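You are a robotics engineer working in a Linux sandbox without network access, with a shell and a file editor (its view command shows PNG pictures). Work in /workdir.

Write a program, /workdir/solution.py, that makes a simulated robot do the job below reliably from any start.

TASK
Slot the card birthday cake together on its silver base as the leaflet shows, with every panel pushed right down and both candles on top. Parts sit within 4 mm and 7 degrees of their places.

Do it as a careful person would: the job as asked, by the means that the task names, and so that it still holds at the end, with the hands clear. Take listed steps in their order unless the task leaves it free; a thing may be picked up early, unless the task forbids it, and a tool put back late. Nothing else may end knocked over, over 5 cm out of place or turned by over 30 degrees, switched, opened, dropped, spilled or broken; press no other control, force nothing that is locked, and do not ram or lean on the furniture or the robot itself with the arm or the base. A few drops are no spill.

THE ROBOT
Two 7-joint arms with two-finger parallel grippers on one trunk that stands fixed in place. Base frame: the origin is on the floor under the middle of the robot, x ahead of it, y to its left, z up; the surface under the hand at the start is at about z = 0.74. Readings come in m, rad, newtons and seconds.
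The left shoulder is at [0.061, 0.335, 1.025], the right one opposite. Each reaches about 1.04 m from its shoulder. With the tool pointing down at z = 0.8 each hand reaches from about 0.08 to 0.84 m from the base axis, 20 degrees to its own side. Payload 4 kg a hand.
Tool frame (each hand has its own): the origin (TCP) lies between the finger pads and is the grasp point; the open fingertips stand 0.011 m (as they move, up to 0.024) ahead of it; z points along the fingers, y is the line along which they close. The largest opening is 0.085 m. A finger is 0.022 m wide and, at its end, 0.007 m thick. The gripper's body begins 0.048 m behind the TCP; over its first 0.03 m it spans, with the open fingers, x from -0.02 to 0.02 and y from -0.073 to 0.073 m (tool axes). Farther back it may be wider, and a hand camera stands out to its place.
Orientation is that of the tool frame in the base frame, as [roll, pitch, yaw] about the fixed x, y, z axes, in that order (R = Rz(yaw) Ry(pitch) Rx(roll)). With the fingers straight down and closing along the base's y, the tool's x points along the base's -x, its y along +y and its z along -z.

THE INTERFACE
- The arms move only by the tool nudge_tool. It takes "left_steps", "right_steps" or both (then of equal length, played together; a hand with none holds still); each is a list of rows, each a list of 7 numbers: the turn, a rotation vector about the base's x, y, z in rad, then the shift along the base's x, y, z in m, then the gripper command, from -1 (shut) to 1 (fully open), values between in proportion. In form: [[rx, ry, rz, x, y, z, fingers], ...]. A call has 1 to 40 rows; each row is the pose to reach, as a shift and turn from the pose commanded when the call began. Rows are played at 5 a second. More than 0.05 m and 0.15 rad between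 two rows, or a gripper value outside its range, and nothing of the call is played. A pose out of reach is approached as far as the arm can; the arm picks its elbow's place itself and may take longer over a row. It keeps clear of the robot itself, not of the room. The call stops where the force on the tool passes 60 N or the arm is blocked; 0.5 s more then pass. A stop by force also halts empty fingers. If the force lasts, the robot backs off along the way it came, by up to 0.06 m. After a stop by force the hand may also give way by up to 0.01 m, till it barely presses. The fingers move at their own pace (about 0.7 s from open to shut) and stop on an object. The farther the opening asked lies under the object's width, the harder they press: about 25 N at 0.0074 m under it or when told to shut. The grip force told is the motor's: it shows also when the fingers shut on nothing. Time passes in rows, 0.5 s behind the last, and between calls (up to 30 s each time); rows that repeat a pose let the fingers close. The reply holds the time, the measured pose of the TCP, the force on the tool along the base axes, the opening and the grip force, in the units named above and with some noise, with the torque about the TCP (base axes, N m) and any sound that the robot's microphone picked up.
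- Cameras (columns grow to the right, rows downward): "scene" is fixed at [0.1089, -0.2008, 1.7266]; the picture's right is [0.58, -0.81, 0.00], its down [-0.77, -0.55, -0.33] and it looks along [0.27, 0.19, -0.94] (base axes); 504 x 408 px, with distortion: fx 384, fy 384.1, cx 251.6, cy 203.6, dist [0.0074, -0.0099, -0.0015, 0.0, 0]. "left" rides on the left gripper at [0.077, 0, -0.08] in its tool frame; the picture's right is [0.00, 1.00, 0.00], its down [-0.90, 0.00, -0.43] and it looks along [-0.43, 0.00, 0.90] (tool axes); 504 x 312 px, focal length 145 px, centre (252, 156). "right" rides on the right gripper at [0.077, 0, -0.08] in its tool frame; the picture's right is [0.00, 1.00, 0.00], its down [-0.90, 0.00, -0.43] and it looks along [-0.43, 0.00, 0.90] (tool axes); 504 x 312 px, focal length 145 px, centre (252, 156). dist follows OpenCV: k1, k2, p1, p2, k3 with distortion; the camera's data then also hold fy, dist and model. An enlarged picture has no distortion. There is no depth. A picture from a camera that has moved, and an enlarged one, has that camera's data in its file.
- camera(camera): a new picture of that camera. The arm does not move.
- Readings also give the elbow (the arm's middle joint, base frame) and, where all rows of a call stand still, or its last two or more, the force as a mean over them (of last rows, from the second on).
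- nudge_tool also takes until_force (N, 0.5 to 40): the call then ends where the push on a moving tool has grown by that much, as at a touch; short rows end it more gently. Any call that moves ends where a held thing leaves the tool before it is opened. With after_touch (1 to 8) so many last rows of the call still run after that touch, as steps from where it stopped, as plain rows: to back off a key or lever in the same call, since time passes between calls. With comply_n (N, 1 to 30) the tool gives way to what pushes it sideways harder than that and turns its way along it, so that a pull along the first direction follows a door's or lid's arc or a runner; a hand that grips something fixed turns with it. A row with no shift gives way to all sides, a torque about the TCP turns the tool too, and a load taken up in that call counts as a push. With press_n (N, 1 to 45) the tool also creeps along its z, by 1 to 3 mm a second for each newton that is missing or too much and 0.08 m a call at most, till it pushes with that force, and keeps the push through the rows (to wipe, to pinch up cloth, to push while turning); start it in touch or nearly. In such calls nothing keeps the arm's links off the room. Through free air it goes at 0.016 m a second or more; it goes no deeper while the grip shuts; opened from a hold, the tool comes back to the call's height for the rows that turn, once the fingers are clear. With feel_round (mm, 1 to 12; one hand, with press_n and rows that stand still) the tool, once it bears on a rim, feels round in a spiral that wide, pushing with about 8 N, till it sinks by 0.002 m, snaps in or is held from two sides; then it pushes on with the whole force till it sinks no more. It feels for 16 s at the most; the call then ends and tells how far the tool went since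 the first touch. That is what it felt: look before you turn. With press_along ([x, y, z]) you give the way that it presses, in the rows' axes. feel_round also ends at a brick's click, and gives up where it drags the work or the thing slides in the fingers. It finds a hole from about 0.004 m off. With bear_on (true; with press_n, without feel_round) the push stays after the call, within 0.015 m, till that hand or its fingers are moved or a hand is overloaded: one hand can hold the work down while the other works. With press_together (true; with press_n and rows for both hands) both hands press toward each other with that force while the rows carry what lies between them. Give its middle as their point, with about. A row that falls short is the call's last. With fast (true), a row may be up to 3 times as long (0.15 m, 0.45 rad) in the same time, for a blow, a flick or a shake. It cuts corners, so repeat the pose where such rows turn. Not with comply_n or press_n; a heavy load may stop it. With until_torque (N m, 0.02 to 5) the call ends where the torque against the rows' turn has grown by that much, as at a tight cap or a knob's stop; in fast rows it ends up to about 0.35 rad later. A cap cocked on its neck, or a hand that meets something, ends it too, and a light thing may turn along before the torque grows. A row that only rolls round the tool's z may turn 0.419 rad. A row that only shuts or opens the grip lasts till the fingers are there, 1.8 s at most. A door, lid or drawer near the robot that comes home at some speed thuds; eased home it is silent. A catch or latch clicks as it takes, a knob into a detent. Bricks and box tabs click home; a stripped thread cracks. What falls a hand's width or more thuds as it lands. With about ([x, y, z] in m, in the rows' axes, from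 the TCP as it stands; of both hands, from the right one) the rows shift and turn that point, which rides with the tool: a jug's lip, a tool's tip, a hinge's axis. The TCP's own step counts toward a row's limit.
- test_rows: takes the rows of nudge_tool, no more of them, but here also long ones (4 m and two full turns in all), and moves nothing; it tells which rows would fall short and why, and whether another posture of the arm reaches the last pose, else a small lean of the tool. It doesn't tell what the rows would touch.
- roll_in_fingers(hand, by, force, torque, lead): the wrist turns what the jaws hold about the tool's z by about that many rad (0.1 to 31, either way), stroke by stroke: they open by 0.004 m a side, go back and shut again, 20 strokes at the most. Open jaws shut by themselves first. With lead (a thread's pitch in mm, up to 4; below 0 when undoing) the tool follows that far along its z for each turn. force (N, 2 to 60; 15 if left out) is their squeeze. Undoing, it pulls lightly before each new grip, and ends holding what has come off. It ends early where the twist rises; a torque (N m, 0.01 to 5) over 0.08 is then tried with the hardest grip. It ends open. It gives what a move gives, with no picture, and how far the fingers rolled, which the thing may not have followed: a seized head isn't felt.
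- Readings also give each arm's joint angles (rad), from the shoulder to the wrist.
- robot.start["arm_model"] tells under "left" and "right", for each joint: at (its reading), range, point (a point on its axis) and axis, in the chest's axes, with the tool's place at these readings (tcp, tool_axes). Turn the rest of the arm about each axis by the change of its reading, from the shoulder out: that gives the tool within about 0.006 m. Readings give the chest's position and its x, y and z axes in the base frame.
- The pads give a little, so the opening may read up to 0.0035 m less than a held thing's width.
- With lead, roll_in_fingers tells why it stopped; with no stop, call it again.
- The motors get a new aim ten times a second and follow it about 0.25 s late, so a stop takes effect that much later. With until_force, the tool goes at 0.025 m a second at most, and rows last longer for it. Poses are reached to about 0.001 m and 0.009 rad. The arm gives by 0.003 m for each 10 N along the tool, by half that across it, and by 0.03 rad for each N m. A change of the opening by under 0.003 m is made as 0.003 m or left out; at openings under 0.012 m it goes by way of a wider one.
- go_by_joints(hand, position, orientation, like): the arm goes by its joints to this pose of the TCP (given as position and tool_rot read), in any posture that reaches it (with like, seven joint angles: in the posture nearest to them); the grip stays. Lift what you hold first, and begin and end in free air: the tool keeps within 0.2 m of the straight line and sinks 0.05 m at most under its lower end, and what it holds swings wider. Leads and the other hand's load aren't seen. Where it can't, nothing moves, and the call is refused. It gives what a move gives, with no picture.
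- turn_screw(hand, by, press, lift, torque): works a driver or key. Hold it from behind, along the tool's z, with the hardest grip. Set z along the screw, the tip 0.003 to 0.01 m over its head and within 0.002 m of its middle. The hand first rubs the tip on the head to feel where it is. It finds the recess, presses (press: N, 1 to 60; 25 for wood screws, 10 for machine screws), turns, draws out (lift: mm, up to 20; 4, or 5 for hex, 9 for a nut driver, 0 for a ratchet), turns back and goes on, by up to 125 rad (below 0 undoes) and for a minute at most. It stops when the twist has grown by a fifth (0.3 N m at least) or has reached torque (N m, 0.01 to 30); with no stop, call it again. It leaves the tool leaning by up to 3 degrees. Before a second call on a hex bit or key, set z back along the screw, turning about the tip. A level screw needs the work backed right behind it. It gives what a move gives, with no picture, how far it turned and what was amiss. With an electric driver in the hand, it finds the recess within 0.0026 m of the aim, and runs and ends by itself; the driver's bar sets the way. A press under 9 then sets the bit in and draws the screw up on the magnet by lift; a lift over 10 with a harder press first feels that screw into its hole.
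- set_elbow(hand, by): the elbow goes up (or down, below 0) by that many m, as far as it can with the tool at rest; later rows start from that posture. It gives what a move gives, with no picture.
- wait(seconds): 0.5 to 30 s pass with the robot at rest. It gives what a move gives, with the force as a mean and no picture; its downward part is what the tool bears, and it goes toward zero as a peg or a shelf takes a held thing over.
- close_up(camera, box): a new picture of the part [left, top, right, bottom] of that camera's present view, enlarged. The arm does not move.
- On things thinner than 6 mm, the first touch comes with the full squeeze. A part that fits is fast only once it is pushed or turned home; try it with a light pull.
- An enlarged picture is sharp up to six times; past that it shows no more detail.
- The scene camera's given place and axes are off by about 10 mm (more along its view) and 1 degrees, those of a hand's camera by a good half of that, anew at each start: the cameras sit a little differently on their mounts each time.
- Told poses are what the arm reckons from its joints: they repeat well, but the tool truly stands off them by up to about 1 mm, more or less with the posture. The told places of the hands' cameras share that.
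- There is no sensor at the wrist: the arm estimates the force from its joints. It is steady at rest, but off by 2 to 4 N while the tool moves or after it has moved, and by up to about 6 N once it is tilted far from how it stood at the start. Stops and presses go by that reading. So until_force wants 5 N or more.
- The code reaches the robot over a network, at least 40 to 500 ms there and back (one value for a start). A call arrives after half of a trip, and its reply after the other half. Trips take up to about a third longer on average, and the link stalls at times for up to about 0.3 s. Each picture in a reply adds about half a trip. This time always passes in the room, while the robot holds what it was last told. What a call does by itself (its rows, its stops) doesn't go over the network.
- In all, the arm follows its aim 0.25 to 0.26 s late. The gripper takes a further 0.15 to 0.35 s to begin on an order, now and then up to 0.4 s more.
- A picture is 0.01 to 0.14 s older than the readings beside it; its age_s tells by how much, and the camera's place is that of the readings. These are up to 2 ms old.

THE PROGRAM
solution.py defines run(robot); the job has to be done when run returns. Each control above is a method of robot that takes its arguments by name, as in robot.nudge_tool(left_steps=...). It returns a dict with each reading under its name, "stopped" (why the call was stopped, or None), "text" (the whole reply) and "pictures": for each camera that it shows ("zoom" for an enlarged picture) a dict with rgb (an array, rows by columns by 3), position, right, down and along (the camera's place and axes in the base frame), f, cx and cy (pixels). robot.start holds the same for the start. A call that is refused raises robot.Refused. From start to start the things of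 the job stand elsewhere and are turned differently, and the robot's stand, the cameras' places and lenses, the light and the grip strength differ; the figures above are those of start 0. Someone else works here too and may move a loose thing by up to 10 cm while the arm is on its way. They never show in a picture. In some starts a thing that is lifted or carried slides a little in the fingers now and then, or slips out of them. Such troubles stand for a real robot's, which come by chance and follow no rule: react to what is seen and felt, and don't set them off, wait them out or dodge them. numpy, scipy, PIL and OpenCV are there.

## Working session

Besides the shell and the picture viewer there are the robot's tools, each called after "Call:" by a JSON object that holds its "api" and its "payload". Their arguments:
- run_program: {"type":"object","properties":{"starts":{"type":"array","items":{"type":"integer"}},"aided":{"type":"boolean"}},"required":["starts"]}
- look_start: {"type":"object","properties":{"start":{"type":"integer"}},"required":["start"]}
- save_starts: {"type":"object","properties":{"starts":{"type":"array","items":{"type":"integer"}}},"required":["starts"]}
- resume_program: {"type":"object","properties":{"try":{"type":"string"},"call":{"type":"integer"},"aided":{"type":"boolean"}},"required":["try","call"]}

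Start 0 reads:
clock: 0.0
left_position: [0.4415, 0.1276, 1.0912]
left_tool_rot: [3.142, 0.0, 3.142]
left_ft_force: [0.0, 0.0, 0.0]
left_ft_torque: [0.0, 0.0, 0.0]
left_width: 0.0853
left_grasp_force: 0.0
left_joint angles: [0.211, 0.314, -0.393, 1.361, 0.119, 1.489, 2.545]
left_elbow: [0.1861, 0.309, 1.426]
right_position: [0.4749, -0.2654, 1.0828]
right_tool_rot: [3.14, 0.003, -3.142]
right_ft_force: [0.0, 0.0, 0.0]
right_ft_torque: [0.0, 0.0, 0.0]
right_width: 0.0853
right_grasp_force: 0.0
right_joint angles: [-0.613, 0.532, -1.288, 1.414, 0.51, 1.564, 2.505]
right_elbow: [0.225, -0.4579, 1.39]
chest position: [-0.0001, -0.0, 1.0248]
chest axes: [[1.0, 0.0004, 0.0], [-0.0004, 1.0, 0.0], [0.0, 0.0, 1.0]]
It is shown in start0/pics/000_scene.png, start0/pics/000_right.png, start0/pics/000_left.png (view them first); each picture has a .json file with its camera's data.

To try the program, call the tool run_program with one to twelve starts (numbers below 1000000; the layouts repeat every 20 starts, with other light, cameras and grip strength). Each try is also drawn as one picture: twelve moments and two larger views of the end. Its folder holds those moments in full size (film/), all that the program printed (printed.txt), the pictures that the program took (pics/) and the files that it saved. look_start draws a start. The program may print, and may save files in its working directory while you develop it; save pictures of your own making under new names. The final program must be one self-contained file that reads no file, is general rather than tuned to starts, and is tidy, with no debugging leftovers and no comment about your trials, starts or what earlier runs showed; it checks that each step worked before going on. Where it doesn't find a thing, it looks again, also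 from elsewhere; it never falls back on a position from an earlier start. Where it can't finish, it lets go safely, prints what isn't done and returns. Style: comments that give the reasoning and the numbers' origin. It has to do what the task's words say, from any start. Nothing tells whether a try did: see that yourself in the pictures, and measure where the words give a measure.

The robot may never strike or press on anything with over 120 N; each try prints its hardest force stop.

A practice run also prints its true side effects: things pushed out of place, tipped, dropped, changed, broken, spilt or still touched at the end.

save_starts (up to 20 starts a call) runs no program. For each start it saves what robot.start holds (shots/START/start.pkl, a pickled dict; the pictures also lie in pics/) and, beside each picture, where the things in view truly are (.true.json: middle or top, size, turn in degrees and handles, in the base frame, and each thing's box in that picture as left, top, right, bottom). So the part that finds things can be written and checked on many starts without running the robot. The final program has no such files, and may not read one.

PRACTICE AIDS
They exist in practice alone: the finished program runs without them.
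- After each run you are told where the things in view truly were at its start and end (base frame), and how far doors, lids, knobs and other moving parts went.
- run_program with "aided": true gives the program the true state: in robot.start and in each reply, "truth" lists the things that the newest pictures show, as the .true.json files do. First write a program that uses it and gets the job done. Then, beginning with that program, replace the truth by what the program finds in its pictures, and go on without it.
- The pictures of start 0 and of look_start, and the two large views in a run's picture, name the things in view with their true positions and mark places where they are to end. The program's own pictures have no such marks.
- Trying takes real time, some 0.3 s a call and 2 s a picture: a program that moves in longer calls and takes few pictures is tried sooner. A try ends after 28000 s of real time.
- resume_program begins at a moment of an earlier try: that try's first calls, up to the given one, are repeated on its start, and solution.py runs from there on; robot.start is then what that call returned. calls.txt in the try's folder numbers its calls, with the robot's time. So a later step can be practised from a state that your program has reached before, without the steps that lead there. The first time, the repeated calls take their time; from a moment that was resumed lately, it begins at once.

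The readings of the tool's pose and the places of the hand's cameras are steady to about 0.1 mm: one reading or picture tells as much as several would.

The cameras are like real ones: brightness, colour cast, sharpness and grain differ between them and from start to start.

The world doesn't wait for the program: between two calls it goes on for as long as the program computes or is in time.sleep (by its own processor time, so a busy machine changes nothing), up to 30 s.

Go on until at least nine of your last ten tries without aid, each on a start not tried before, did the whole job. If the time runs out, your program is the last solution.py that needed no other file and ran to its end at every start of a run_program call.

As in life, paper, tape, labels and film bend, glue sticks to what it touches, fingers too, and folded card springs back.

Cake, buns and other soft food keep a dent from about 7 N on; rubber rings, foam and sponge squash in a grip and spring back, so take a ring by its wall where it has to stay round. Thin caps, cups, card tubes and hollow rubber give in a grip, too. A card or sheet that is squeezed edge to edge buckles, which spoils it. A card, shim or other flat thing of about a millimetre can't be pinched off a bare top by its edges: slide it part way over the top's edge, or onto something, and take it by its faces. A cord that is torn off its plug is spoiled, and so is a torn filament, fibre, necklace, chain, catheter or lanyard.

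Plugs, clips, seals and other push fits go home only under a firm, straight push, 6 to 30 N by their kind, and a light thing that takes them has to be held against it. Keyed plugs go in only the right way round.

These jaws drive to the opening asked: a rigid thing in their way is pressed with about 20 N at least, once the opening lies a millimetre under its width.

```bash
cd /workdir; ls -laR . | head -50; cat start0/pics/*.json; nproc; free -g; python3 -c "import numpy, scipy, cv2, PIL; print(numpy.__version__, scipy.__version__, cv2.__version__, PIL.__version__)"; python3 --version
```

```text
.:
total 16
drwxr-xr-x  4 agent agent 4096 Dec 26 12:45 .
drwxr-xr-x 22 root  root  4096 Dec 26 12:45 ..
drwxr-xr-x  2 agent agent 4096 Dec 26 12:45 pics
drwxr-xr-x  3 agent agent 4096 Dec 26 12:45 start0

./pics:
total 8
drwxr-xr-x 2 agent agent 4096 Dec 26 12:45 .
drwxr-xr-x 4 agent agent 4096 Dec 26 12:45 ..

./start0:
total 12
drwxr-xr-x 3 agent agent 4096 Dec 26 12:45 .
drwxr-xr-x 4 agent agent 4096 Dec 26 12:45 ..
drwxr-xr-x 2 agent agent 4096 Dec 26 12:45 pics

./start0/pics:
total 920
drwxr-xr-x 2 agent agent   4096 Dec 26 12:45 .
drwxr-xr-x 3 agent agent   4096 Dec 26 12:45 ..
-rw-r--r-- 1 agent agent    193 Jan  1  1970 000_left.json
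-rw-r--r-- 1 agent agent 272437 Jan  1  1970 000_left.png
-rw-r--r-- 1 agent agent    194 Jan  1  1970 000_right.json
-rw-r--r-- 1 agent agent 280907 Jan  1  1970 000_right.png
-rw-r--r-- 1 agent agent    273 Jan  1  1970 000_scene.json
-rw-r--r-- 1 agent agent 363976 Jan  1  1970 000_scene.png
{"position": [0.3643, 0.1265, 1.1716], "right": [-0.0003, 1.0, -0.0001], "down": [0.9025, 0.0004, 0.4307], "along": [0.4307, 0.0, -0.9025], "f": 144.6, "cx": 252.0, "cy": 156.0, "age_s": 0.043}{"position": [0.397, -0.2662, 1.1628], "right": [0.0004, 1.0, 0.0014], "down": [0.9011, -0.0011, 0.4337], "along": [0.4337, 0.001, -0.9011], "f": 144.6, "cx": 252.0, "cy": 156.0, "age_s": 0.024}{"position": [0.1089, -0.2008, 1.7266], "right": [0.5839, -0.8118, 0.0], "down": [-0.7656, -0.5507, -0.3326], "along": [0.27, 0.1942, -0.9431], "f": 384.0, "cx": 251.6, "cy": 203.6, "fy": 384.1, "dist": [0.0074, -0.0099, -0.0015, 0.0, 0], "model": "radial", "age_s": 0.061}2
               total        used        free      shared  buff/cache   available
Mem:               3           0           3           0           0           3
Swap:              0           0           0
2.3.5 1.16.1 4.12.0 12.3.0
Python 3.13.15
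```

View /workdir/start0/pics/000_scene.png

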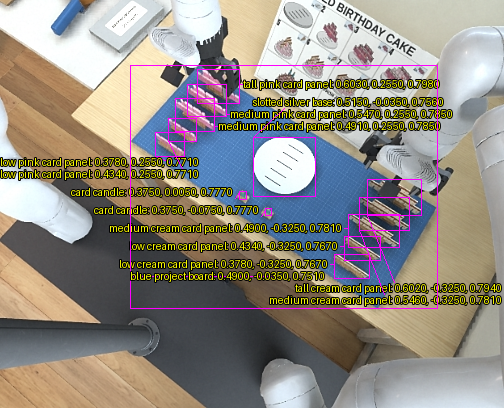

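View /workdir/start0/pics/000_right.png

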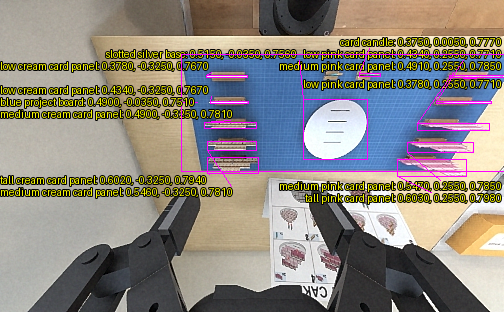

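View /workdir/start0/pics/000_left.png

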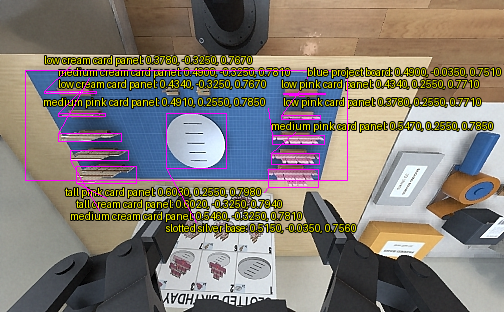

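Call:
{"api": "save_starts", "payload": {"starts": [0,1,2,3,4,5,6,7,8,9,10,11,12,13,14,15,16,17,18,19]}}

```text
shots/0: start.pkl, pics/000_scene.true.json, pics/000_right.true.json, pics/000_left.true.json
shots/1: start.pkl, pics/000_scene.true.json, pics/000_right.true.json, pics/000_left.true.json
shots/2: start.pkl, pics/000_scene.true.json, pics/000_right.true.json, pics/000_left.true.json
shots/3: start.pkl, pics/000_scene.true.json, pics/000_right.true.json, pics/000_left.true.json
shots/4: start.pkl, pics/000_scene.true.json, pics/000_right.true.json, pics/000_left.true.json
shots/5: start.pkl, pics/000_scene.true.json, pics/000_right.true.json, pics/000_left.true.json
shots/6: start.pkl, pics/000_scene.true.json, pics/000_right.true.json, pics/000_left.true.json
shots/7: start.pkl, pics/000_scene.true.json, pics/000_right.true.json, pics/000_left.true.json
shots/8: start.pkl, pics/000_scene.true.json, pics/000_right.true.json, pics/000_left.true.json
shots/9: start.pkl, pics/000_scene.true.json, pics/000_right.true.json, pics/000_left.true.json
shots/10: start.pkl, pics/000_scene.true.json, pics/000_right.true.json, pics/000_left.true.json
shots/11: start.pkl, pics/000_scene.true.json, pics/000_right.true.json, pics/000_left.true.json
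shots/12: start.pkl, pics/000_scene.true.json, pics/000_right.true.json, pics/000_left.true.json
shots/13: start.pkl, pics/000_scene.true.json, pics/000_right.true.json, pics/000_left.true.json
shots/14: start.pkl, pics/000_scene.true.json, pics/000_right.true.json, pics/000_left.true.json
shots/15: start.pkl, pics/000_scene.true.json, pics/000_right.true.json, pics/000_left.true.json
shots/16: start.pkl, pics/000_scene.true.json, pics/000_right.true.json, pics/000_left.true.json
shots/17: start.pkl, pics/000_scene.true.json, pics/000_right.true.json, pics/000_left.true.json
shots/18: start.pkl, pics/000_scene.true.json, pics/000_right.true.json, pics/000_left.true.json
shots/19: start.pkl, pics/000_scene.true.json, pics/000_right.true.json, pics/000_left.true.json
```

```bash
cd /workdir; ls -R shots/0; cat shots/0/pics/000_scene.true.json; echo; python3 -c "
import pickle
s=pickle.load(open('shots/0/start.pkl','rb'))
for k,v in s.items():
    if k=='pictures':
        for c,p in v.items(): print(c,{a:(b.shape if a=='rgb' else b) for a,b in p.items()})
    else: print(k,':',v)
"
```

```text
shots/0:
pics
start.pkl

shots/0/pics:
000_left.json
000_left.png
000_left.true.json
000_right.json
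000_right.png
000_right.true.json
000_scene.json
000_scene.png
000_scene.true.json
{"time_s": 0.0, "things": [{"name": "low pink card panel", "centre": [0.378, 0.255, 0.771], "size": [0.092, 0.002, 0.043], "yaw": -90.0, "tilt": 0, "foot_top_z": [0.75, 0.793], "box": [155, 132, 184, 156]}, {"name": "medium pink card panel", "centre": [0.547, 0.255, 0.785], "size": [0.135, 0.002, 0.071], "yaw": -90.0, "tilt": 1, "foot_top_z": [0.75, 0.821], "box": [187, 84, 226, 116]}, {"name": "tall pink card panel", "centre": [0.603, 0.255, 0.798], "size": [0.148, 0.002, 0.097], "yaw": -90.0, "tilt": 1, "foot_top_z": [0.75, 0.847], "box": [197, 69, 239, 103]}, {"name": "medium pink card panel", "centre": [0.491, 0.255, 0.785], "size": [0.135, 0.002, 0.071], "yaw": -90.0, "tilt": 1, "foot_top_z": [0.75, 0.821], "box": [175, 98, 214, 131]}, {"name": "low pink card panel", "centre": [0.434, 0.255, 0.771], "size": [0.092, 0.002, 0.043], "yaw": -90.0, "tilt": 0, "foot_top_z": [0.75, 0.793], "box": [168, 118, 196, 141]}, {"name": "low cream card panel", "centre": [0.434, -0.325, 0.767], "size": [0.092, 0.002, 0.034], "yaw": -90.0, "tilt": 0, "foot_top_z": [0.75, 0.784], "box": [344, 236, 380, 260]}, {"name": "medium cream card panel", "centre": [0.49, -0.325, 0.781], "size": [0.135, 0.002, 0.062], "yaw": -90.0, "tilt": 0, "foot_top_z": [0.75, 0.812], "box": [348, 214, 399, 247]}, {"name": "tall cream card panel", "centre": [0.602, -0.325, 0.794], "size": [0.148, 0.002, 0.088], "yaw": -90.0, "tilt": 0, "foot_top_z": [0.75, 0.838], "box": [367, 179, 421, 215]}, {"name": "medium cream card panel", "centre": [0.546, -0.325, 0.781], "size": [0.135, 0.002, 0.062], "yaw": -90.0, "tilt": 0, "foot_top_z": [0.75, 0.812], "box": [359, 197, 409, 230]}, {"name": "low cream card panel", "centre": [0.378, -0.325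, 0.767], "size": [0.092, 0.002, 0.034], "yaw": -90.0, "tilt": 0, "foot_top_z": [0.75, 0.784], "box": [334, 254, 369, 278]}, {"name": "card candle", "centre": [0.375, 0.005, 0.777], "size": [0.016, 0.002, 0.054], "yaw": -90.0, "tilt": 0, "foot_top_z": [0.75, 0.804], "box": [239, 191, 246, 199]}, {"name": "card candle", "centre": [0.375, -0.075, 0.777], "size": [0.016, 0.002, 0.054], "yaw": -90.0, "tilt": 0, "foot_top_z": [0.75, 0.804], "box": [265, 208, 271, 215]}, {"name": "slotted silver base", "centre": [0.515, -0.035, 0.756], "size": [0.17, 0.17, 0.012], "yaw": -90.0, "tilt": 0, "foot_top_z": [0.75, 0.762], "box": [253, 137, 315, 196]}, {"name": "blue project board", "centre": [0.49, -0.035, 0.751], "size": [0.8, 0.32, 0.022], "yaw": -90.0, "tilt": 0, "foot_top_z": [0.74, 0.762], "box": [130, 65, 437, 308]}]}
stopped : None
text : clock: 0.0
left_position: [0.4415, 0.1276, 1.0912]
left_tool_rot: [3.142, 0.0, 3.142]
left_ft_force: [0.0, 0.0, 0.0]
left_ft_torque: [0.0, 0.0, 0.0]
left_width: 0.0853
left_grasp_force: 0.0
left_joint angles: [0.211, 0.314, -0.393, 1.361, 0.119, 1.489, 2.545]
left_elbow: [0.1861, 0.309, 1.426]
right_position: [0.4749, -0.2654, 1.0828]
right_tool_rot: [3.14, 0.003, -3.142]
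right_ft_force: [0.0, 0.0, 0.0]
right_ft_torque: [0.0, 0.0, 0.0]
right_width: 0.0853
right_grasp_force: 0.0
right_joint angles: [-0.613, 0.532, -1.288, 1.414, 0.51, 1.564, 2.505]
right_elbow: [0.225, -0.4579, 1.39]
chest position: [-0.0001, -0.0, 1.0248]
chest axes: [[1.0, 0.0004, 0.0], [-0.0004, 1.0, 0.0], [0.0, 0.0, 1.0]]
clock : 0.0
left_position : [0.4415, 0.1276, 1.0912]
left_tool_rot : [3.142, 0.0, 3.142]
left_ft_force : [0.0, 0.0, 0.0]
left_ft_torque : [0.0, 0.0, 0.0]
left_width : 0.0853
left_grasp_force : 0.0
left_joint angles : [0.211, 0.314, -0.393, 1.361, 0.119, 1.489, 2.545]
left_elbow : [0.1861, 0.309, 1.426]
right_position : [0.4749, -0.2654, 1.0828]
right_tool_rot : [3.14, 0.003, -3.142]
right_ft_force : [0.0, 0.0, 0.0]
right_ft_torque : [0.0, 0.0, 0.0]
right_width : 0.0853
right_grasp_force : 0.0
right_joint angles : [-0.613, 0.532, -1.288, 1.414, 0.51, 1.564, 2.505]
right_elbow : [0.225, -0.4579, 1.39]
chest position : [-0.0001, -0.0, 1.0248]
chest axes : [[1.0, 0.0004, 0.0], [-0.0004, 1.0, 0.0], [0.0, 0.0, 1.0]]
scene {'position': array([ 0.1089, -0.2008,  1.7266]), 'right': array([ 0.5839, -0.8118,  0.    ]), 'down': array([-0.7656, -0.5507, -0.3326]), 'along': array([ 0.27  ,  0.1942, -0.9431]), 'f': 384.0, 'cx': 251.6, 'cy': 203.6, 'fy': 384.1, 'dist': array([ 0.0074, -0.0099, -0.0015,  0.    ,  0.    ]), 'model': 'radial', 'age_s': 0.061, 'rgb': (408, 504, 3)}
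right {'position': array([ 0.397 , -0.2662,  1.1628]), 'right': array([4.0e-04, 1.0e+00, 1.4e-03]), 'down': array([ 0.9011, -0.0011,  0.4337]), 'along': array([ 0.4337,  0.001 , -0.9011]), 'f': 144.6, 'cx': 252.0, 'cy': 156.0, 'age_s': 0.024, 'rgb': (312, 504, 3)}
left {'position': array([0.3643, 0.1265, 1.1716]), 'right': array([-3.e-04,  1.e+00, -1.e-04]), 'down': array([9.025e-01, 4.000e-04, 4.307e-01]), 'along': array([ 0.4307,  0.    , -0.9025]), 'f': 144.6, 'cx': 252.0, 'cy': 156.0, 'age_s': 0.043, 'rgb': (312, 504, 3)}
arm_model : {'left': {'at': [0.21171, 0.31468, -0.39235, 1.36136, 0.11868, 1.48894, 2.54504], 'range': [[-3.05433, 3.05433], [-2.19911, 2.19911], [-3.05433, 3.05433], [0.03491, 2.53073], [-3.05433, 3.05433], [-2.04204, 2.04204], [-3.05433, 3.05433]], 'point': [[0.06, 0.33, -0.1284], [0.0611, 0.3353, 0.0], [0.1261, 0.3278, 0.2001], [0.1863, 0.3089, 0.4009], [0.3546, 0.1869, 0.3845], [0.4419, 0.1275, 0.3758], [0.4417, 0.1273, 0.2084]], 'axis': [[0.0, 0.0, -1.0], [0.2101, 0.9777, 0.0], [0.3025, -0.065, 0.9509], [0.5496, 0.827, -0.1183], [0.8246, -0.5598, -0.082], [0.5616, 0.8274, -0.0003], [-0.0004, -0.0001, -1.0]], 'slides': [False, False, False, False, False, False, False], 'tcp': [0.4417, 0.1273, 0.0663], 'tool_axes': [[-1.0, -0.0003, 0.0004], [-0.0003, 1.0, -0.0001], [-0.0004, -0.0001, -1.0]]}, 'right': {'at': [-0.61226, 0.53233, -1.28893, 1.41337, 0.50964, 1.56329, 2.50437], 'range': [[-3.05433, 3.05433], [-2.19911, 2.19911], [-3.05433, 3.05433], [0.03491, 2.53073], [-3.05433, 3.05433], [-2.04204, 2.04204], [-3.05433, 3.05433]], 'point': [[0.06, -0.33, -0.1284], [0.0569, -0.3344, 0.0], [0.1406, -0.401, 0.1813], [0.2247, -0.4579, 0.3656], [0.389, -0.3294, 0.3678], [0.4741, -0.2663, 0.3674], [0.4744, -0.2659, 0.1999]], 'axis': [[0.0, 0.0, 1.0], [0.5747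, 0.8184, 0.0], [-0.4154, 0.2917, -0.8616], [-0.5174, 0.7033, 0.4875], [-0.804, -0.5946, 0.0044], [-0.5946, 0.804, -0.0004], [-0.0028, -0.0015, 1.0]], 'slides': [False, False, False, False, False, False, False], 'tcp': [0.4748, -0.2657, 0.0579], 'tool_axes': [[-1.0, 0.0005, -0.0028], [0.0005, 1.0, 0.0015], [0.0028, 0.0015, -1.0]]}}
```

```bash
cd /workdir; mkdir -p view; python3 -c "
import pickle, numpy as np, cv2
ims=[]
for i in range(20):
    s=pickle.load(open(f'shots/{i}/start.pkl','rb'))
    im=s['pictures']['scene']['rgb'].copy()
    cv2.putText(im,str(i),(5,25),0,0.8,(255,0,0),2)
    ims.append(im)
for j in range(2):
    a=ims[j*10:j*10+10]+[np.zeros_like(ims[0])]*2
    m=np.vstack([np.hstack(a[r*4:r*4+4]) for r in range(3)])
    cv2.imwrite(f'view/scenes{j}.png',m[:,:,::-1])
"
```

```text
(no output)
```

View /workdir/view/scenes0.png

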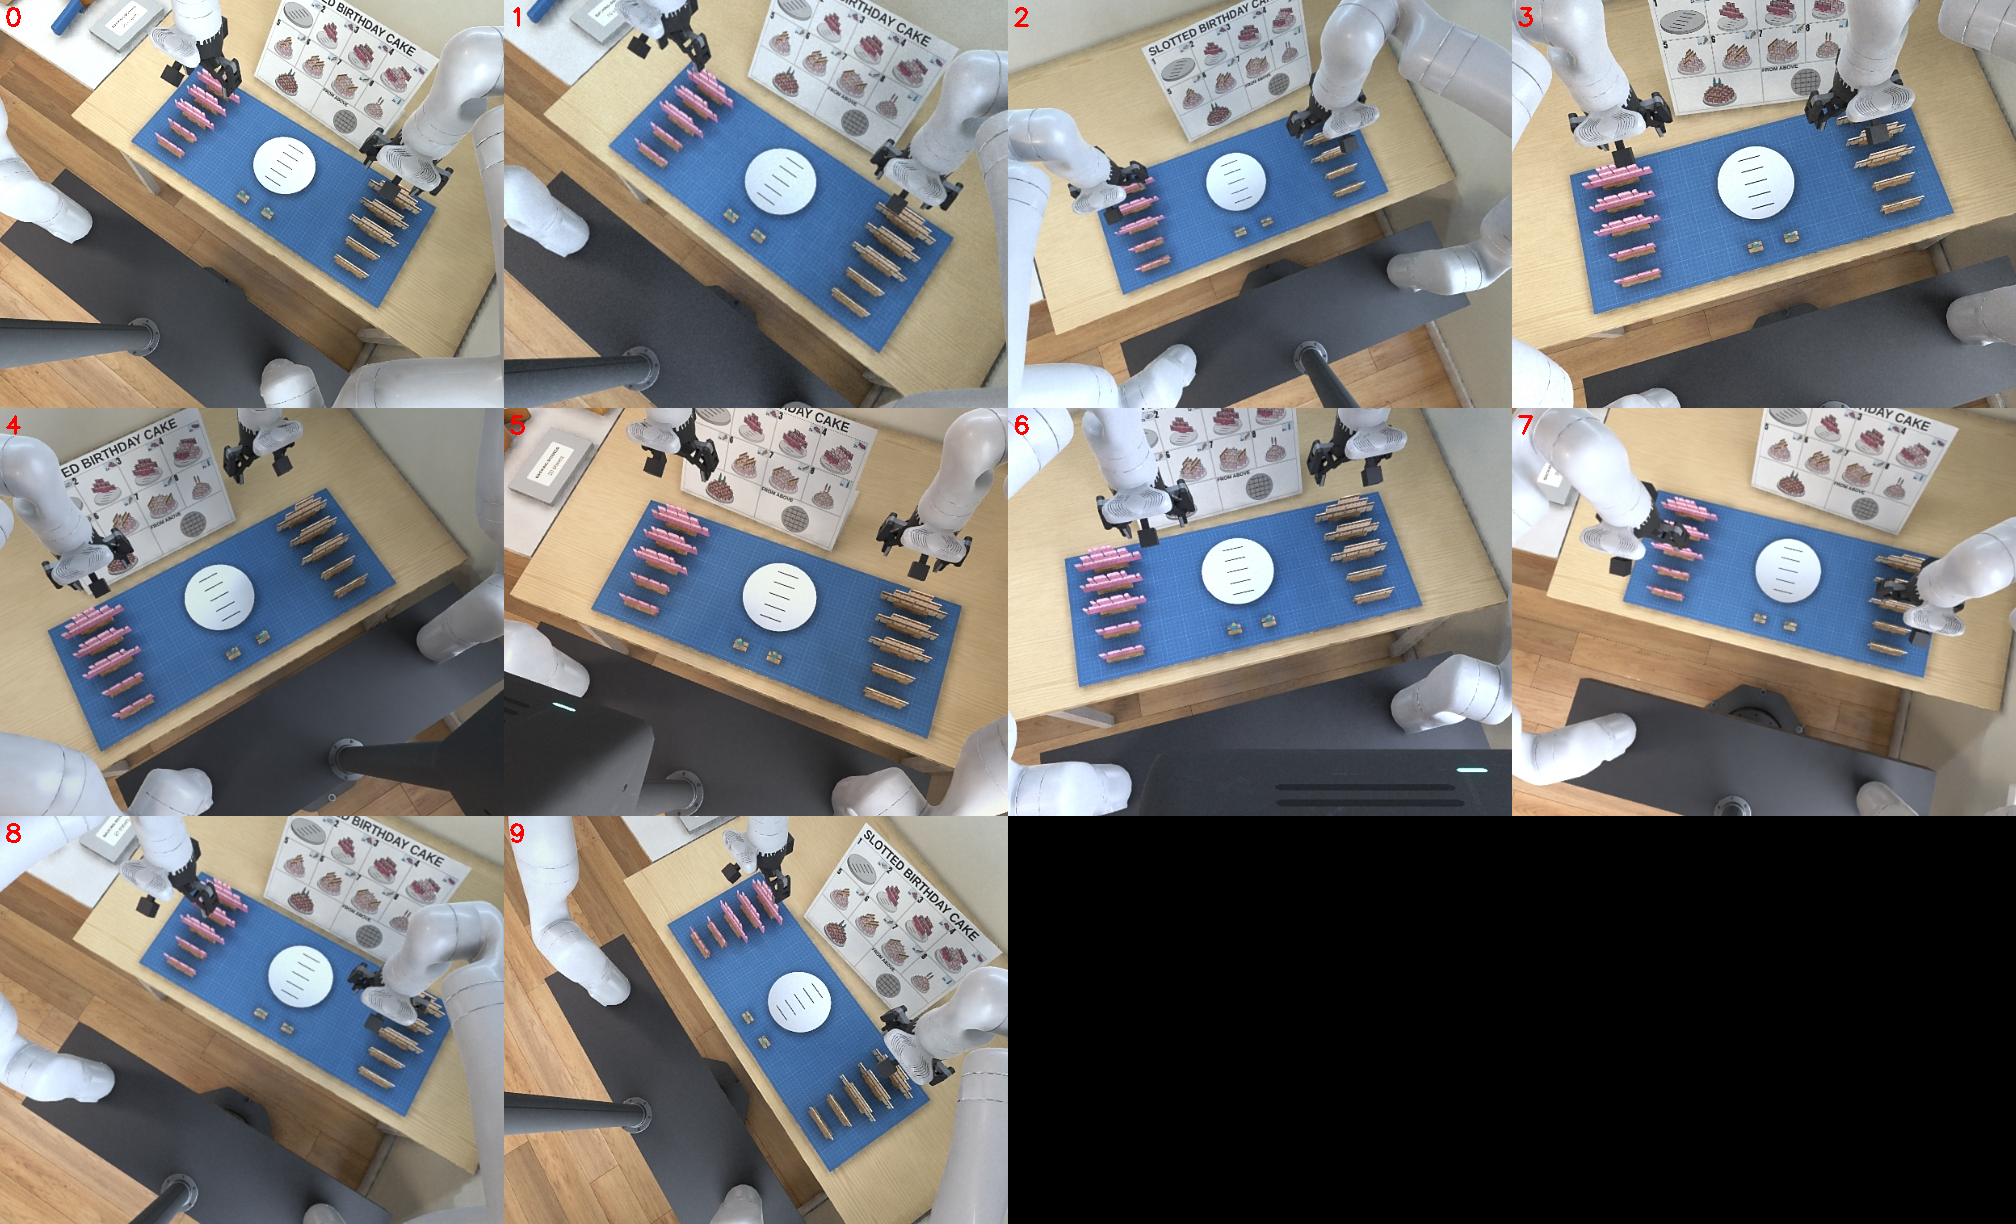

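```bash
cd /workdir; python3 -c "
import json,pickle
for i in range(20):
    t={}
    th=json.load(open(f'shots/{i}/pics/000_scene.true.json'))['things']
    s=pickle.load(open(f'shots/{i}/start.pkl','rb'))
    print('==',i,len(th),s['left_position'],s['right_position'],s['chest position'])
    if i<5:
      for x in sorted(th,key=lambda x:x['name']): print('  ',x['name'],x['centre'],x['size'],x['yaw'],x['tilt'])
    else:
      print('   ',[(x['name'][:9],x['centre'],x['yaw']) for x in sorted(th,key=lambda x:x['name']) if x['name'][:4] in('slot','blue','tall')])
"
```

```text
== 0 14 [0.4415, 0.1276, 1.0912] [0.4749, -0.2654, 1.0828] [-0.0001, -0.0, 1.0248]
   blue project board [0.49, -0.035, 0.751] [0.8, 0.32, 0.022] -90.0 0
   card candle [0.375, 0.005, 0.777] [0.016, 0.002, 0.054] -90.0 0
   card candle [0.375, -0.075, 0.777] [0.016, 0.002, 0.054] -90.0 0
   low cream card panel [0.434, -0.325, 0.767] [0.092, 0.002, 0.034] -90.0 0
   low cream card panel [0.378, -0.325, 0.767] [0.092, 0.002, 0.034] -90.0 0
   low pink card panel [0.378, 0.255, 0.771] [0.092, 0.002, 0.043] -90.0 0
   low pink card panel [0.434, 0.255, 0.771] [0.092, 0.002, 0.043] -90.0 0
   medium cream card panel [0.49, -0.325, 0.781] [0.135, 0.002, 0.062] -90.0 0
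   medium cream card panel [0.546, -0.325, 0.781] [0.135, 0.002, 0.062] -90.0 0
   medium pink card panel [0.547, 0.255, 0.785] [0.135, 0.002, 0.071] -90.0 1
   medium pink card panel [0.491, 0.255, 0.785] [0.135, 0.002, 0.071] -90.0 1
   slotted silver base [0.515, -0.035, 0.756] [0.17, 0.17, 0.012] -90.0 0
   tall cream card panel [0.602, -0.325, 0.794] [0.148, 0.002, 0.088] -90.0 0
   tall pink card panel [0.603, 0.255, 0.798] [0.148, 0.002, 0.097] -90.0 1
== 1 15 [0.4682, 0.2762, 1.0177] [0.4993, -0.2155, 1.007] [0.0, -0.0001, 1.0248]
   birthday cake leaflet [0.76, 0.061, 0.873] [0.42, 0.193, 0.265] -88.0 0
   blue project board [0.44, 0.015, 0.751] [0.8, 0.32, 0.022] -90.0 0
   card candle [0.325, 0.055, 0.777] [0.016, 0.002, 0.054] -90.0 0
   card candle [0.325, -0.025, 0.777] [0.016, 0.002, 0.054] -90.0 0
   low cream card panel [0.384, -0.275, 0.767] [0.092, 0.002, 0.034] -90.0 0
   low cream card panel [0.328, -0.275, 0.767] [0.092, 0.002, 0.034] -90.0 0
   low pink card panel [0.328, 0.305, 0.771] [0.092, 0.002, 0.043] -90.0 0
   low pink card panel [0.384, 0.305, 0.771] [0.092, 0.002, 0.043] -90.0 0
   medium cream card panel [0.44, -0.275, 0.781] [0.135, 0.002, 0.062] -90.0 0
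   medium cream card panel [0.496, -0.275, 0.781] [0.135, 0.002, 0.062] -90.0 0
   medium pink card panel [0.497, 0.305, 0.785] [0.135, 0.002, 0.071] -90.0 1
   medium pink card panel [0.441, 0.305, 0.785] [0.135, 0.002, 0.071] -90.0 1
   slotted silver base [0.465, 0.015, 0.756] [0.17, 0.17, 0.012] -90.0 0
   tall cream card panel [0.552, -0.275, 0.794] [0.148, 0.002, 0.088] -90.0 0
   tall pink card panel [0.553, 0.305, 0.798] [0.148, 0.002, 0.097] -90.0 1
== 2 15 [0.4754, 0.2626, 1.0059] [0.4261, -0.1737, 1.0872] [-0.0001, -0.0, 1.0248]
   birthday cake leaflet [0.751, -0.096, 0.873] [0.42, 0.193, 0.265] -83.0 0
   blue project board [0.44, 0.015, 0.751] [0.8, 0.32, 0.022] -90.0 0
   card candle [0.325, 0.055, 0.777] [0.016, 0.002, 0.054] -90.0 0
   card candle [0.325, -0.025, 0.777] [0.016, 0.002, 0.054] -90.0 0
   low cream card panel [0.384, -0.275, 0.767] [0.092, 0.002, 0.034] -90.0 0
   low cream card panel [0.328, -0.275, 0.767] [0.092, 0.002, 0.034] -90.0 0
   low pink card panel [0.328, 0.305, 0.771] [0.092, 0.002, 0.043] -90.0 0
   low pink card panel [0.384, 0.305, 0.771] [0.092, 0.002, 0.043] -90.0 0
   medium cream card panel [0.44, -0.275, 0.781] [0.135, 0.002, 0.062] -90.0 0
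   medium cream card panel [0.496, -0.275, 0.781] [0.135, 0.002, 0.062] -90.0 0
   medium pink card panel [0.497, 0.305, 0.785] [0.135, 0.002, 0.071] -90.0 1
   medium pink card panel [0.441, 0.305, 0.785] [0.135, 0.002, 0.071] -90.0 1
   slotted silver base [0.465, 0.015, 0.756] [0.17, 0.17, 0.012] -90.0 0
   tall cream card panel [0.552, -0.275, 0.794] [0.148, 0.002, 0.088] -90.0 0
   tall pink card panel [0.553, 0.305, 0.798] [0.148, 0.002, 0.097] -90.0 1
== 3 15 [0.5015, 0.2096, 1.0437] [0.4376, -0.1413, 1.0463] [-0.0001, 0.0, 1.0248]
   birthday cake leaflet [0.747, -0.069, 0.873] [0.42, 0.193, 0.265] -98.0 0
   blue project board [0.44, 0.015, 0.751] [0.8, 0.32, 0.022] -90.0 0
   card candle [0.325, 0.055, 0.777] [0.016, 0.002, 0.054] -90.0 0
   card candle [0.325, -0.025, 0.777] [0.016, 0.002, 0.054] -90.0 0
   low cream card panel [0.384, -0.275, 0.767] [0.092, 0.002, 0.034] -90.0 0
   low cream card panel [0.328, -0.275, 0.767] [0.092, 0.002, 0.034] -90.0 0
   low pink card panel [0.328, 0.305, 0.771] [0.092, 0.002, 0.043] -90.0 0
   low pink card panel [0.384, 0.305, 0.771] [0.092, 0.002, 0.043] -90.0 0
   medium cream card panel [0.44, -0.275, 0.781] [0.135, 0.002, 0.062] -90.0 0
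   medium cream card panel [0.496, -0.275, 0.781] [0.135, 0.002, 0.062] -90.0 0
   medium pink card panel [0.497, 0.305, 0.785] [0.135, 0.002, 0.071] -90.0 1
   medium pink card panel [0.441, 0.305, 0.785] [0.135, 0.002, 0.071] -90.0 1
   slotted silver base [0.465, 0.015, 0.756] [0.17, 0.17, 0.012] -90.0 0
   tall cream card panel [0.552, -0.275, 0.794] [0.148, 0.002, 0.088] -90.0 0
   tall pink card panel [0.553, 0.305, 0.798] [0.148, 0.002, 0.097] -90.0 1
== 4 15 [0.4765, 0.2602, 1.0063] [0.5317, -0.1121, 1.0001] [-0.0, -0.0001, 1.0248]
   birthday cake leaflet [0.684, 0.133, 0.873] [0.42, 0.193, 0.265] -90.0 0
   blue project board [0.39, 0.065, 0.751] [0.8, 0.32, 0.022] -90.0 0
   card candle [0.275, 0.105, 0.777] [0.016, 0.002, 0.054] -90.0 0
   card candle [0.275, 0.025, 0.777] [0.016, 0.002, 0.054] -90.0 0
   low cream card panel [0.334, -0.225, 0.767] [0.092, 0.002, 0.034] -90.0 0
   low cream card panel [0.278, -0.225, 0.767] [0.092, 0.002, 0.034] -90.0 0
   low pink card panel [0.278, 0.355, 0.771] [0.092, 0.002, 0.043] -90.0 0
   low pink card panel [0.334, 0.355, 0.771] [0.092, 0.002, 0.043] -90.0 0
   medium cream card panel [0.39, -0.225, 0.781] [0.135, 0.002, 0.062] -90.0 0
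   medium cream card panel [0.446, -0.225, 0.781] [0.135, 0.002, 0.062] -90.0 0
   medium pink card panel [0.447, 0.355, 0.785] [0.135, 0.002, 0.071] -90.0 1
   medium pink card panel [0.391, 0.355, 0.785] [0.135, 0.002, 0.071] -90.0 1
   slotted silver base [0.415, 0.065, 0.756] [0.17, 0.17, 0.012] -90.0 0
   tall cream card panel [0.502, -0.225, 0.794] [0.148, 0.002, 0.088] -90.0 0
   tall pink card panel [0.503, 0.355, 0.798] [0.148, 0.002, 0.097] -90.0 1
== 5 15 [0.5024, 0.2072, 1.0058] [0.4785, -0.2576, 1.0002] [-0.0, -0.0, 1.0249]
    [('blue proj', [0.39, -0.035, 0.751], -90.0), ('slotted s', [0.415, -0.035, 0.756], -90.0), ('tall crea', [0.502, -0.325, 0.794], -90.0), ('tall pink', [0.503, 0.255, 0.798], -90.0)]
== 6 15 [0.4483, 0.1024, 1.0512] [0.4813, -0.2522, 1.0365] [-0.0002, -0.0001, 1.025]
    [('blue proj', [0.44, -0.035, 0.751], -90.0), ('slotted s', [0.465, -0.035, 0.756], -90.0), ('tall crea', [0.552, -0.325, 0.794], -90.0), ('tall pink', [0.553, 0.255, 0.798], -90.0)]
== 7 15 [0.4752, 0.2634, 1.0834] [0.4936, -0.2266, 1.0127] [-0.0, 0.0001, 1.0248]
    [('blue proj', [0.54, 0.015, 0.751], -90.0), ('slotted s', [0.565, 0.015, 0.756], -90.0), ('tall crea', [0.652, -0.275, 0.794], -90.0), ('tall pink', [0.653, 0.305, 0.798], -90.0)]
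== 8 15 [0.48, 0.2547, 1.0745] [0.5197, -0.1607, 0.9987] [-0.0, 0.0001, 1.0248]
    [('blue proj', [0.54, 0.015, 0.751], -90.0), ('slotted s', [0.565, 0.015, 0.756], -90.0), ('tall crea', [0.652, -0.275, 0.794], -90.0), ('tall pink', [0.653, 0.305, 0.798], -90.0)]
== 9 15 [0.4892, 0.2341, 1.01] [0.4958, -0.2227, 1.0485] [-0.0001, 0.0, 1.025]
    [('blue proj', [0.44, 0.015, 0.751], -90.0), ('slotted s', [0.465, 0.015, 0.756], -90.0), ('tall crea', [0.552, -0.275, 0.794], -90.0), ('tall pink', [0.553, 0.305, 0.798], -90.0)]
== 10 15 [0.4318, 0.159, 1.0518] [0.4891, -0.2369, 1.0608] [-0.0001, -0.0, 1.0249]
    [('blue proj', [0.54, -0.035, 0.751], -90.0), ('slotted s', [0.565, -0.035, 0.756], -90.0), ('tall crea', [0.652, -0.325, 0.794], -90.0), ('tall pink', [0.653, 0.255, 0.798], -90.0)]
== 11 15 [0.4422, 0.1278, 1.0964] [0.497, -0.3717, 1.0703] [-0.0001, 0.0001, 1.0249]
    [('blue proj', [0.44, -0.085, 0.751], -90.0), ('slotted s', [0.465, -0.085, 0.756], -90.0), ('tall crea', [0.552, -0.375, 0.794], -90.0), ('tall pink', [0.553, 0.205, 0.798], -90.0)]
== 12 15 [0.5418, 0.3897, 1.0219] [0.4533, -0.0754, 1.0377] [-0.0, 0.0002, 1.0249]
    [('blue proj', [0.49, 0.115, 0.751], -90.0), ('slotted s', [0.515, 0.115, 0.756], -90.0), ('tall crea', [0.602, -0.175, 0.794], -90.0), ('tall pink', [0.603, 0.405, 0.798], -90.0)]
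== 13 15 [0.4862, 0.2426, 0.99] [0.4381, -0.1387, 1.0844] [0.0, 0.0001, 1.0247]
    [('blue proj', [0.49, 0.065, 0.751], -90.0), ('slotted s', [0.515, 0.065, 0.756], -90.0), ('tall crea', [0.602, -0.225, 0.794], -90.0), ('tall pink', [0.603, 0.355, 0.798], -90.0)]
== 14 15 [0.5168, 0.26, 0.987] [0.434, -0.1516, 1.0804] [0.0001, -0.0, 1.0249]
    [('blue proj', [0.39, 0.015, 0.751], -90.0), ('slotted s', [0.415, 0.015, 0.756], -90.0), ('tall crea', [0.502, -0.275, 0.794], -90.0), ('tall pink', [0.503, 0.305, 0.798], -90.0)]
== 15 14 [0.4034, 0.2205, 1.0962] [0.5122, -0.1801, 1.0419] [0.0001, 0.0001, 1.0247]
    [('blue proj', [0.49, 0.065, 0.751], -90.0), ('slotted s', [0.515, 0.065, 0.756], -90.0), ('tall crea', [0.602, -0.225, 0.794], -90.0), ('tall pink', [0.603, 0.355, 0.798], -90.0)]
== 16 15 [0.5293, 0.1231, 1.0231] [0.4692, -0.2757, 1.0229] [-0.0002, -0.0002, 1.0248]
    [('blue proj', [0.44, -0.035, 0.751], -90.0), ('slotted s', [0.465, -0.035, 0.756], -90.0), ('tall crea', [0.552, -0.325, 0.794], -90.0), ('tall pink', [0.553, 0.255, 0.798], -90.0)]
== 17 15 [0.4776, 0.2592, 1.0166] [0.5286, -0.1249, 1.03] [0.0, -0.0, 1.0249]
    [('blue proj', [0.54, 0.065, 0.751], -90.0), ('slotted s', [0.565, 0.065, 0.756], -90.0), ('tall crea', [0.652, -0.225, 0.794], -90.0), ('tall pink', [0.653, 0.355, 0.798], -90.0)]
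== 18 15 [0.4809, 0.2532, 0.9975] [0.4302, -0.1615, 1.0583] [0.0, -0.0, 1.0249]
    [('blue proj', [0.54, 0.065, 0.751], -90.0), ('slotted s', [0.565, 0.065, 0.756], -90.0), ('tall crea', [0.652, -0.225, 0.794], -90.0), ('tall pink', [0.653, 0.355, 0.798], -90.0)]
== 19 15 [0.5014, 0.2091, 1.0179] [0.4431, -0.1221, 1.0435] [-0.0001, -0.0001, 1.0247]
    [('blue proj', [0.44, 0.015, 0.751], -90.0), ('slotted s', [0.465, 0.015, 0.756], -90.0), ('tall crea', [0.552, -0.275, 0.794], -90.0), ('tall pink', [0.553, 0.305, 0.798], -90.0)]
```

```bash
cd /workdir; mkdir -p dev; cat > dev/lib0.py <<'EOF'
import numpy as np, cv2, pickle, json
from scipy.spatial.transform import Rotation as Rot

def rpy(r): return Rot.from_euler('xyz', r).as_matrix()
DOWN = rpy([np.pi,0,np.pi])
def Rz(a): return Rot.from_rotvec([0,0,a]).as_matrix()
def Ry(a): return Rot.from_rotvec([0,a,0]).as_matrix()
def Rx(a): return Rot.from_rotvec([a,0,0]).as_matrix()

class Bot:
    def __init__(s, robot):
        s.r=robot; s.last=robot.start
        s.p={h:np.array(robot.start[h+'_position'],float) for h in('left','right')}
        s.R={h:rpy(robot.start[h+'_tool_rot']) for h in('left','right')}
        s.g={'left':1.,'right':1.}
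        s.n=0
    def move(s,h,p=None,R=None,g=None,step=0.04,rs=0.12,hold=1,**kw):
        p=s.p[h] if p is None else np.array(p,float); R=s.R[h] if R is None else R
        g=s.g[h] if g is None else g
        d=p-s.p[h]; w=Rot.from_matrix(R@s.R[h].T).as_rotvec()
        n=int(max(1,np.ceil(np.linalg.norm(d)/step),np.ceil(np.linalg.norm(w)/rs)))
        rows=[[*(w*k/n),*(d*k/n),g] for k in range(1,n+1)]
        rows+=[rows[-1]]*hold
        rows=[[float(v) for v in r] for r in rows]
        o=s.r.nudge_tool(**{h+'_steps':rows},**kw)
        s.p[h]=p; s.R[h]=R; s.g[h]=g; s.last=o
        if o['stopped']:
            print('STOP',o['stopped']); s.p[h]=np.array(o[h+'_position']); s.R[h]=rpy(o[h+'_tool_rot'])
        print(h,'->',np.round(p,4),o[h+'_position'],o[h+'_tool_rot'],o[h+'_ft_force'],o[h+'_width'],o['clock'],list(o.get('pictures',{})))
        return o
    def save(s,name,pic):
        pickle.dump(pic,open(name+'.pkl','wb'))
        cv2.imwrite(name+'.png',pic['rgb'][:,:,::-1])
    def shot(s,cam,name,box=None):
        if box is None: o=s.r.camera(camera=cam); pic=o['pictures'][cam]
        else: o=s.r.close_up(camera=cam,box=box); pic=o['pictures']['zoom']
        s.save(name,pic)
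        print(name,{k:(v.shape if k=='rgb' else v) for k,v in pic.items()})
        return pic
EOF
cat > dev/e1.py <<'EOF'
def run(robot):
    print([m for m in dir(robot) if not m.startswith('_')])
    print(robot.start.get('truth'))
    b=Bot(robot)
    # start 1: board .44,.015 ; leaflet .76,.061,.873
    o=b.move('right',[0.45,-0.3,1.1])
    print(o['text']); print(o.keys())
    b.move('left',[0.52,0.06,1.0],Ry(-0.6)@DOWN)
    b.shot('left','leaf0')
    b.shot('left','leaf1',[150,30,354,200])
    b.move('left',[0.465,0.015,0.86],DOWN)
    b.shot('left','base0')
    b.shot('left','base1',[170,60,334,200])
    b.move('left',[0.3,0.305,0.9],DOWN)
    b.move('left',[0.28,0.305,0.83],Ry(-0.5)@DOWN)
    b.shot('left','pink0')
    b.shot('left','pink1',[170,60,334,200])
    b.move('right',[0.3,-0.275,0.9],DOWN)
    b.move('right',[0.28,-0.275,0.83],Ry(-0.5)@DOWN)
    b.shot('right','cream0')
    b.shot('right','cream1',[170,60,334,200])
EOF
cat dev/lib0.py dev/e1.py > solution.py
```

```text
(no output)
```

Call:
{"api": "run_program", "payload": {"starts": [1], "aided": true}}

```text
start 1: the program ran to its end; ended at 14 s after 15 calls; force stops 0; side effects: none; picture: runs/002_start1/film.png
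truly, at the start (base frame, m): low pink card panel middle [0.328, 0.305, 0.771], turned -90.0 degrees; medium pink card panel middle [0.497, 0.305, 0.785], turned -90.0 degrees; tall pink card panel middle [0.553, 0.305, 0.798], turned -90.0 degrees; medium pink card panel middle [0.441, 0.305, 0.785], turned -90.0 degrees; low pink card panel middle [0.384, 0.305, 0.771], turned -90.0 degrees; low cream card panel middle [0.384, -0.275, 0.767], turned -90.0 degrees; medium cream card panel middle [0.44, -0.275, 0.781], turned -90.0 degrees; tall cream card panel middle [0.552, -0.275, 0.794], turned -90.0 degrees; medium cream card panel middle [0.496, -0.275, 0.781], turned -90.0 degrees; low cream card panel middle [0.328, -0.275, 0.767], turned -90.0 degrees; card candle middle [0.325, 0.055, 0.777], turned -90.0 degrees; card candle middle [0.325, -0.025, 0.777], turned -90.0 degrees; slotted silver base middle [0.465, 0.015, 0.756], turned -90.0 degrees; blue project board middle [0.44, 0.015, 0.751], turned -90.0 degrees; birthday cake leaflet middle [0.76, 0.061, 0.873], turned -88.0 degrees
truly, at the end (base frame, m): low pink card panel middle [0.328, 0.305, 0.771], turned -90.0 degrees; medium pink card panel middle [0.497, 0.305, 0.785], turned -90.0 degrees; tall pink card panel middle [0.553, 0.305, 0.798], turned -90.0 degrees; medium pink card panel middle [0.441, 0.305, 0.785], turned -90.0 degrees; low pink card panel middle [0.384, 0.305, 0.771], turned -90.0 degrees; low cream card panel middle [0.384, -0.275, 0.767], turned -90.0 degrees; medium cream card panel middle [0.44, -0.275, 0.781], turned -90.0 degrees; tall cream card panel middle [0.552, -0.275, 0.794], turned -90.0 degrees; medium cream card panel middle [0.496, -0.275, 0.781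], turned -90.0 degrees; low cream card panel middle [0.328, -0.275, 0.767], turned -90.0 degrees; card candle middle [0.325, 0.055, 0.777], turned -90.0 degrees; card candle middle [0.325, -0.025, 0.777], turned -90.0 degrees; blue project board middle [0.44, 0.015, 0.751], turned -90.0 degrees; slotted silver base middle [0.465, 0.015, 0.756], turned -90.0 degrees
), 'f': 144.6, 'cx': 252.0, 'cy': 156.0, 'age_s': 0.029, 'rgb': (312, 504, 3)}
leaf1 {'position': array([0.4105, 0.0603, 1.023 ]), 'right': array([-1.4e-03,  1.0e+00,  5.0e-04]), 'down': array([5.060e-01, 2.000e-04, 8.626e-01]), 'along': array([ 0.8626,  0.0014, -0.506 ]), 'f': 265.4, 'cx': 252.0, 'cy': 231.2, 'age_s': 0.023, 'rgb': (312, 504, 3)}
left -> [0.465 0.015 0.86 ] [0.4647, 0.0144, 0.8595] [3.14, -0.003, -3.142] [0.1, 1.3, -0.1] 0.0851 5.9 []
base0 {'position': array([0.3874, 0.0151, 0.9402]), 'right': array([5.0e-04, 1.0e+00, 2.2e-03]), 'down': array([ 0.9045, -0.0014,  0.4265]), 'along': array([ 0.4265,  0.0018, -0.9045]), 'f': 144.6, 'cx': 252.0, 'cy': 156.0, 'age_s': 0.022, 'rgb': (312, 504, 3)}
base1 {'position': array([0.3874, 0.0151, 0.9403]), 'right': array([4.0e-04, 1.0e+00, 2.1e-03]), 'down': array([ 0.9044, -0.0013,  0.4267]), 'along': array([ 0.4267,  0.0018, -0.9044]), 'f': 322.2, 'cx': 252.0, 'cy': 213.9, 'age_s': 0.023, 'rgb': (312, 504, 3)}
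left -> [0.3   0.305 0.9  ] [0.2996, 0.3053, 0.8991] [3.14, -0.001, -3.142] [-0.6, -0.8, -0.4] 0.0851 8.8 []
left -> [0.28  0.305 0.83 ] [0.2923, 0.3052, 0.8743] [3.138, 0.181, -3.14] [0.4, 1.3, -0.5] 0.0851 9.9 []
pink0 {'position': array([0.2017, 0.3051, 0.9396]), 'right': array([-0.0014,  1.    ,  0.0027]), 'down': array([ 8.103e-01, -4.000e-04,  5.861e-01]), 'along': array([ 0.5861,  0.0031, -0.8103]), 'f': 144.6, 'cx': 252.0, 'cy': 156.0, 'age_s': 0.04, 'rgb': (312, 504, 3)}
pink1 {'position': array([0.2017, 0.305 , 0.9396]), 'right': array([-0.0014,  1.    ,  0.0026]), 'down': array([ 8.103e-01, -4.000e-04,  5.861e-01]), 'along': array([ 0.5861,  0.003 , -0.8103]), 'f': 322.2, 'cx': 252.0, 'cy': 213.9, 'age_s': 0.017, 'rgb': (312, 504, 3)}
right -> [ 0.3   -0.275  0.9  ] [0.2996, -0.275, 0.9004] [3.142, 0.0, -3.141] [-0.3, 0.2, 0.2] 0.0851 12.7 []
right -> [ 0.28  -0.275  0.83 ] [0.2924, -0.2746, 0.8736] [3.14, 0.19, 3.14] [-1.1, 0.3, 0.9] 0.0851 13.9 []
cream0 {'position': array([ 0.2016, -0.2735,  0.9381]), 'right': array([0.0022, 1.    , 0.0015]), 'down': array([ 0.8059, -0.0026,  0.592 ]), 'along': array([ 5.920e-01, -1.000e-04, -8.059e-01]), 'f': 144.6, 'cx': 252.0, 'cy': 156.0, 'age_s': 0.039, 'rgb': (312, 504, 3)}
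cream1 {'position': array([ 0.2017, -0.2735,  0.9381]), 'right': array([0.0023, 1.    , 0.0015]), 'down': array([ 0.8059, -0.0028,  0.592 ]), 'along': array([ 5.920e-01, -2.000e-04, -8.059e-01]), 'f': 322.2, 'cx': 252.0, 'cy': 213.9, 'age_s': 0.039, 'rgb': (312, 504, 3)}
```

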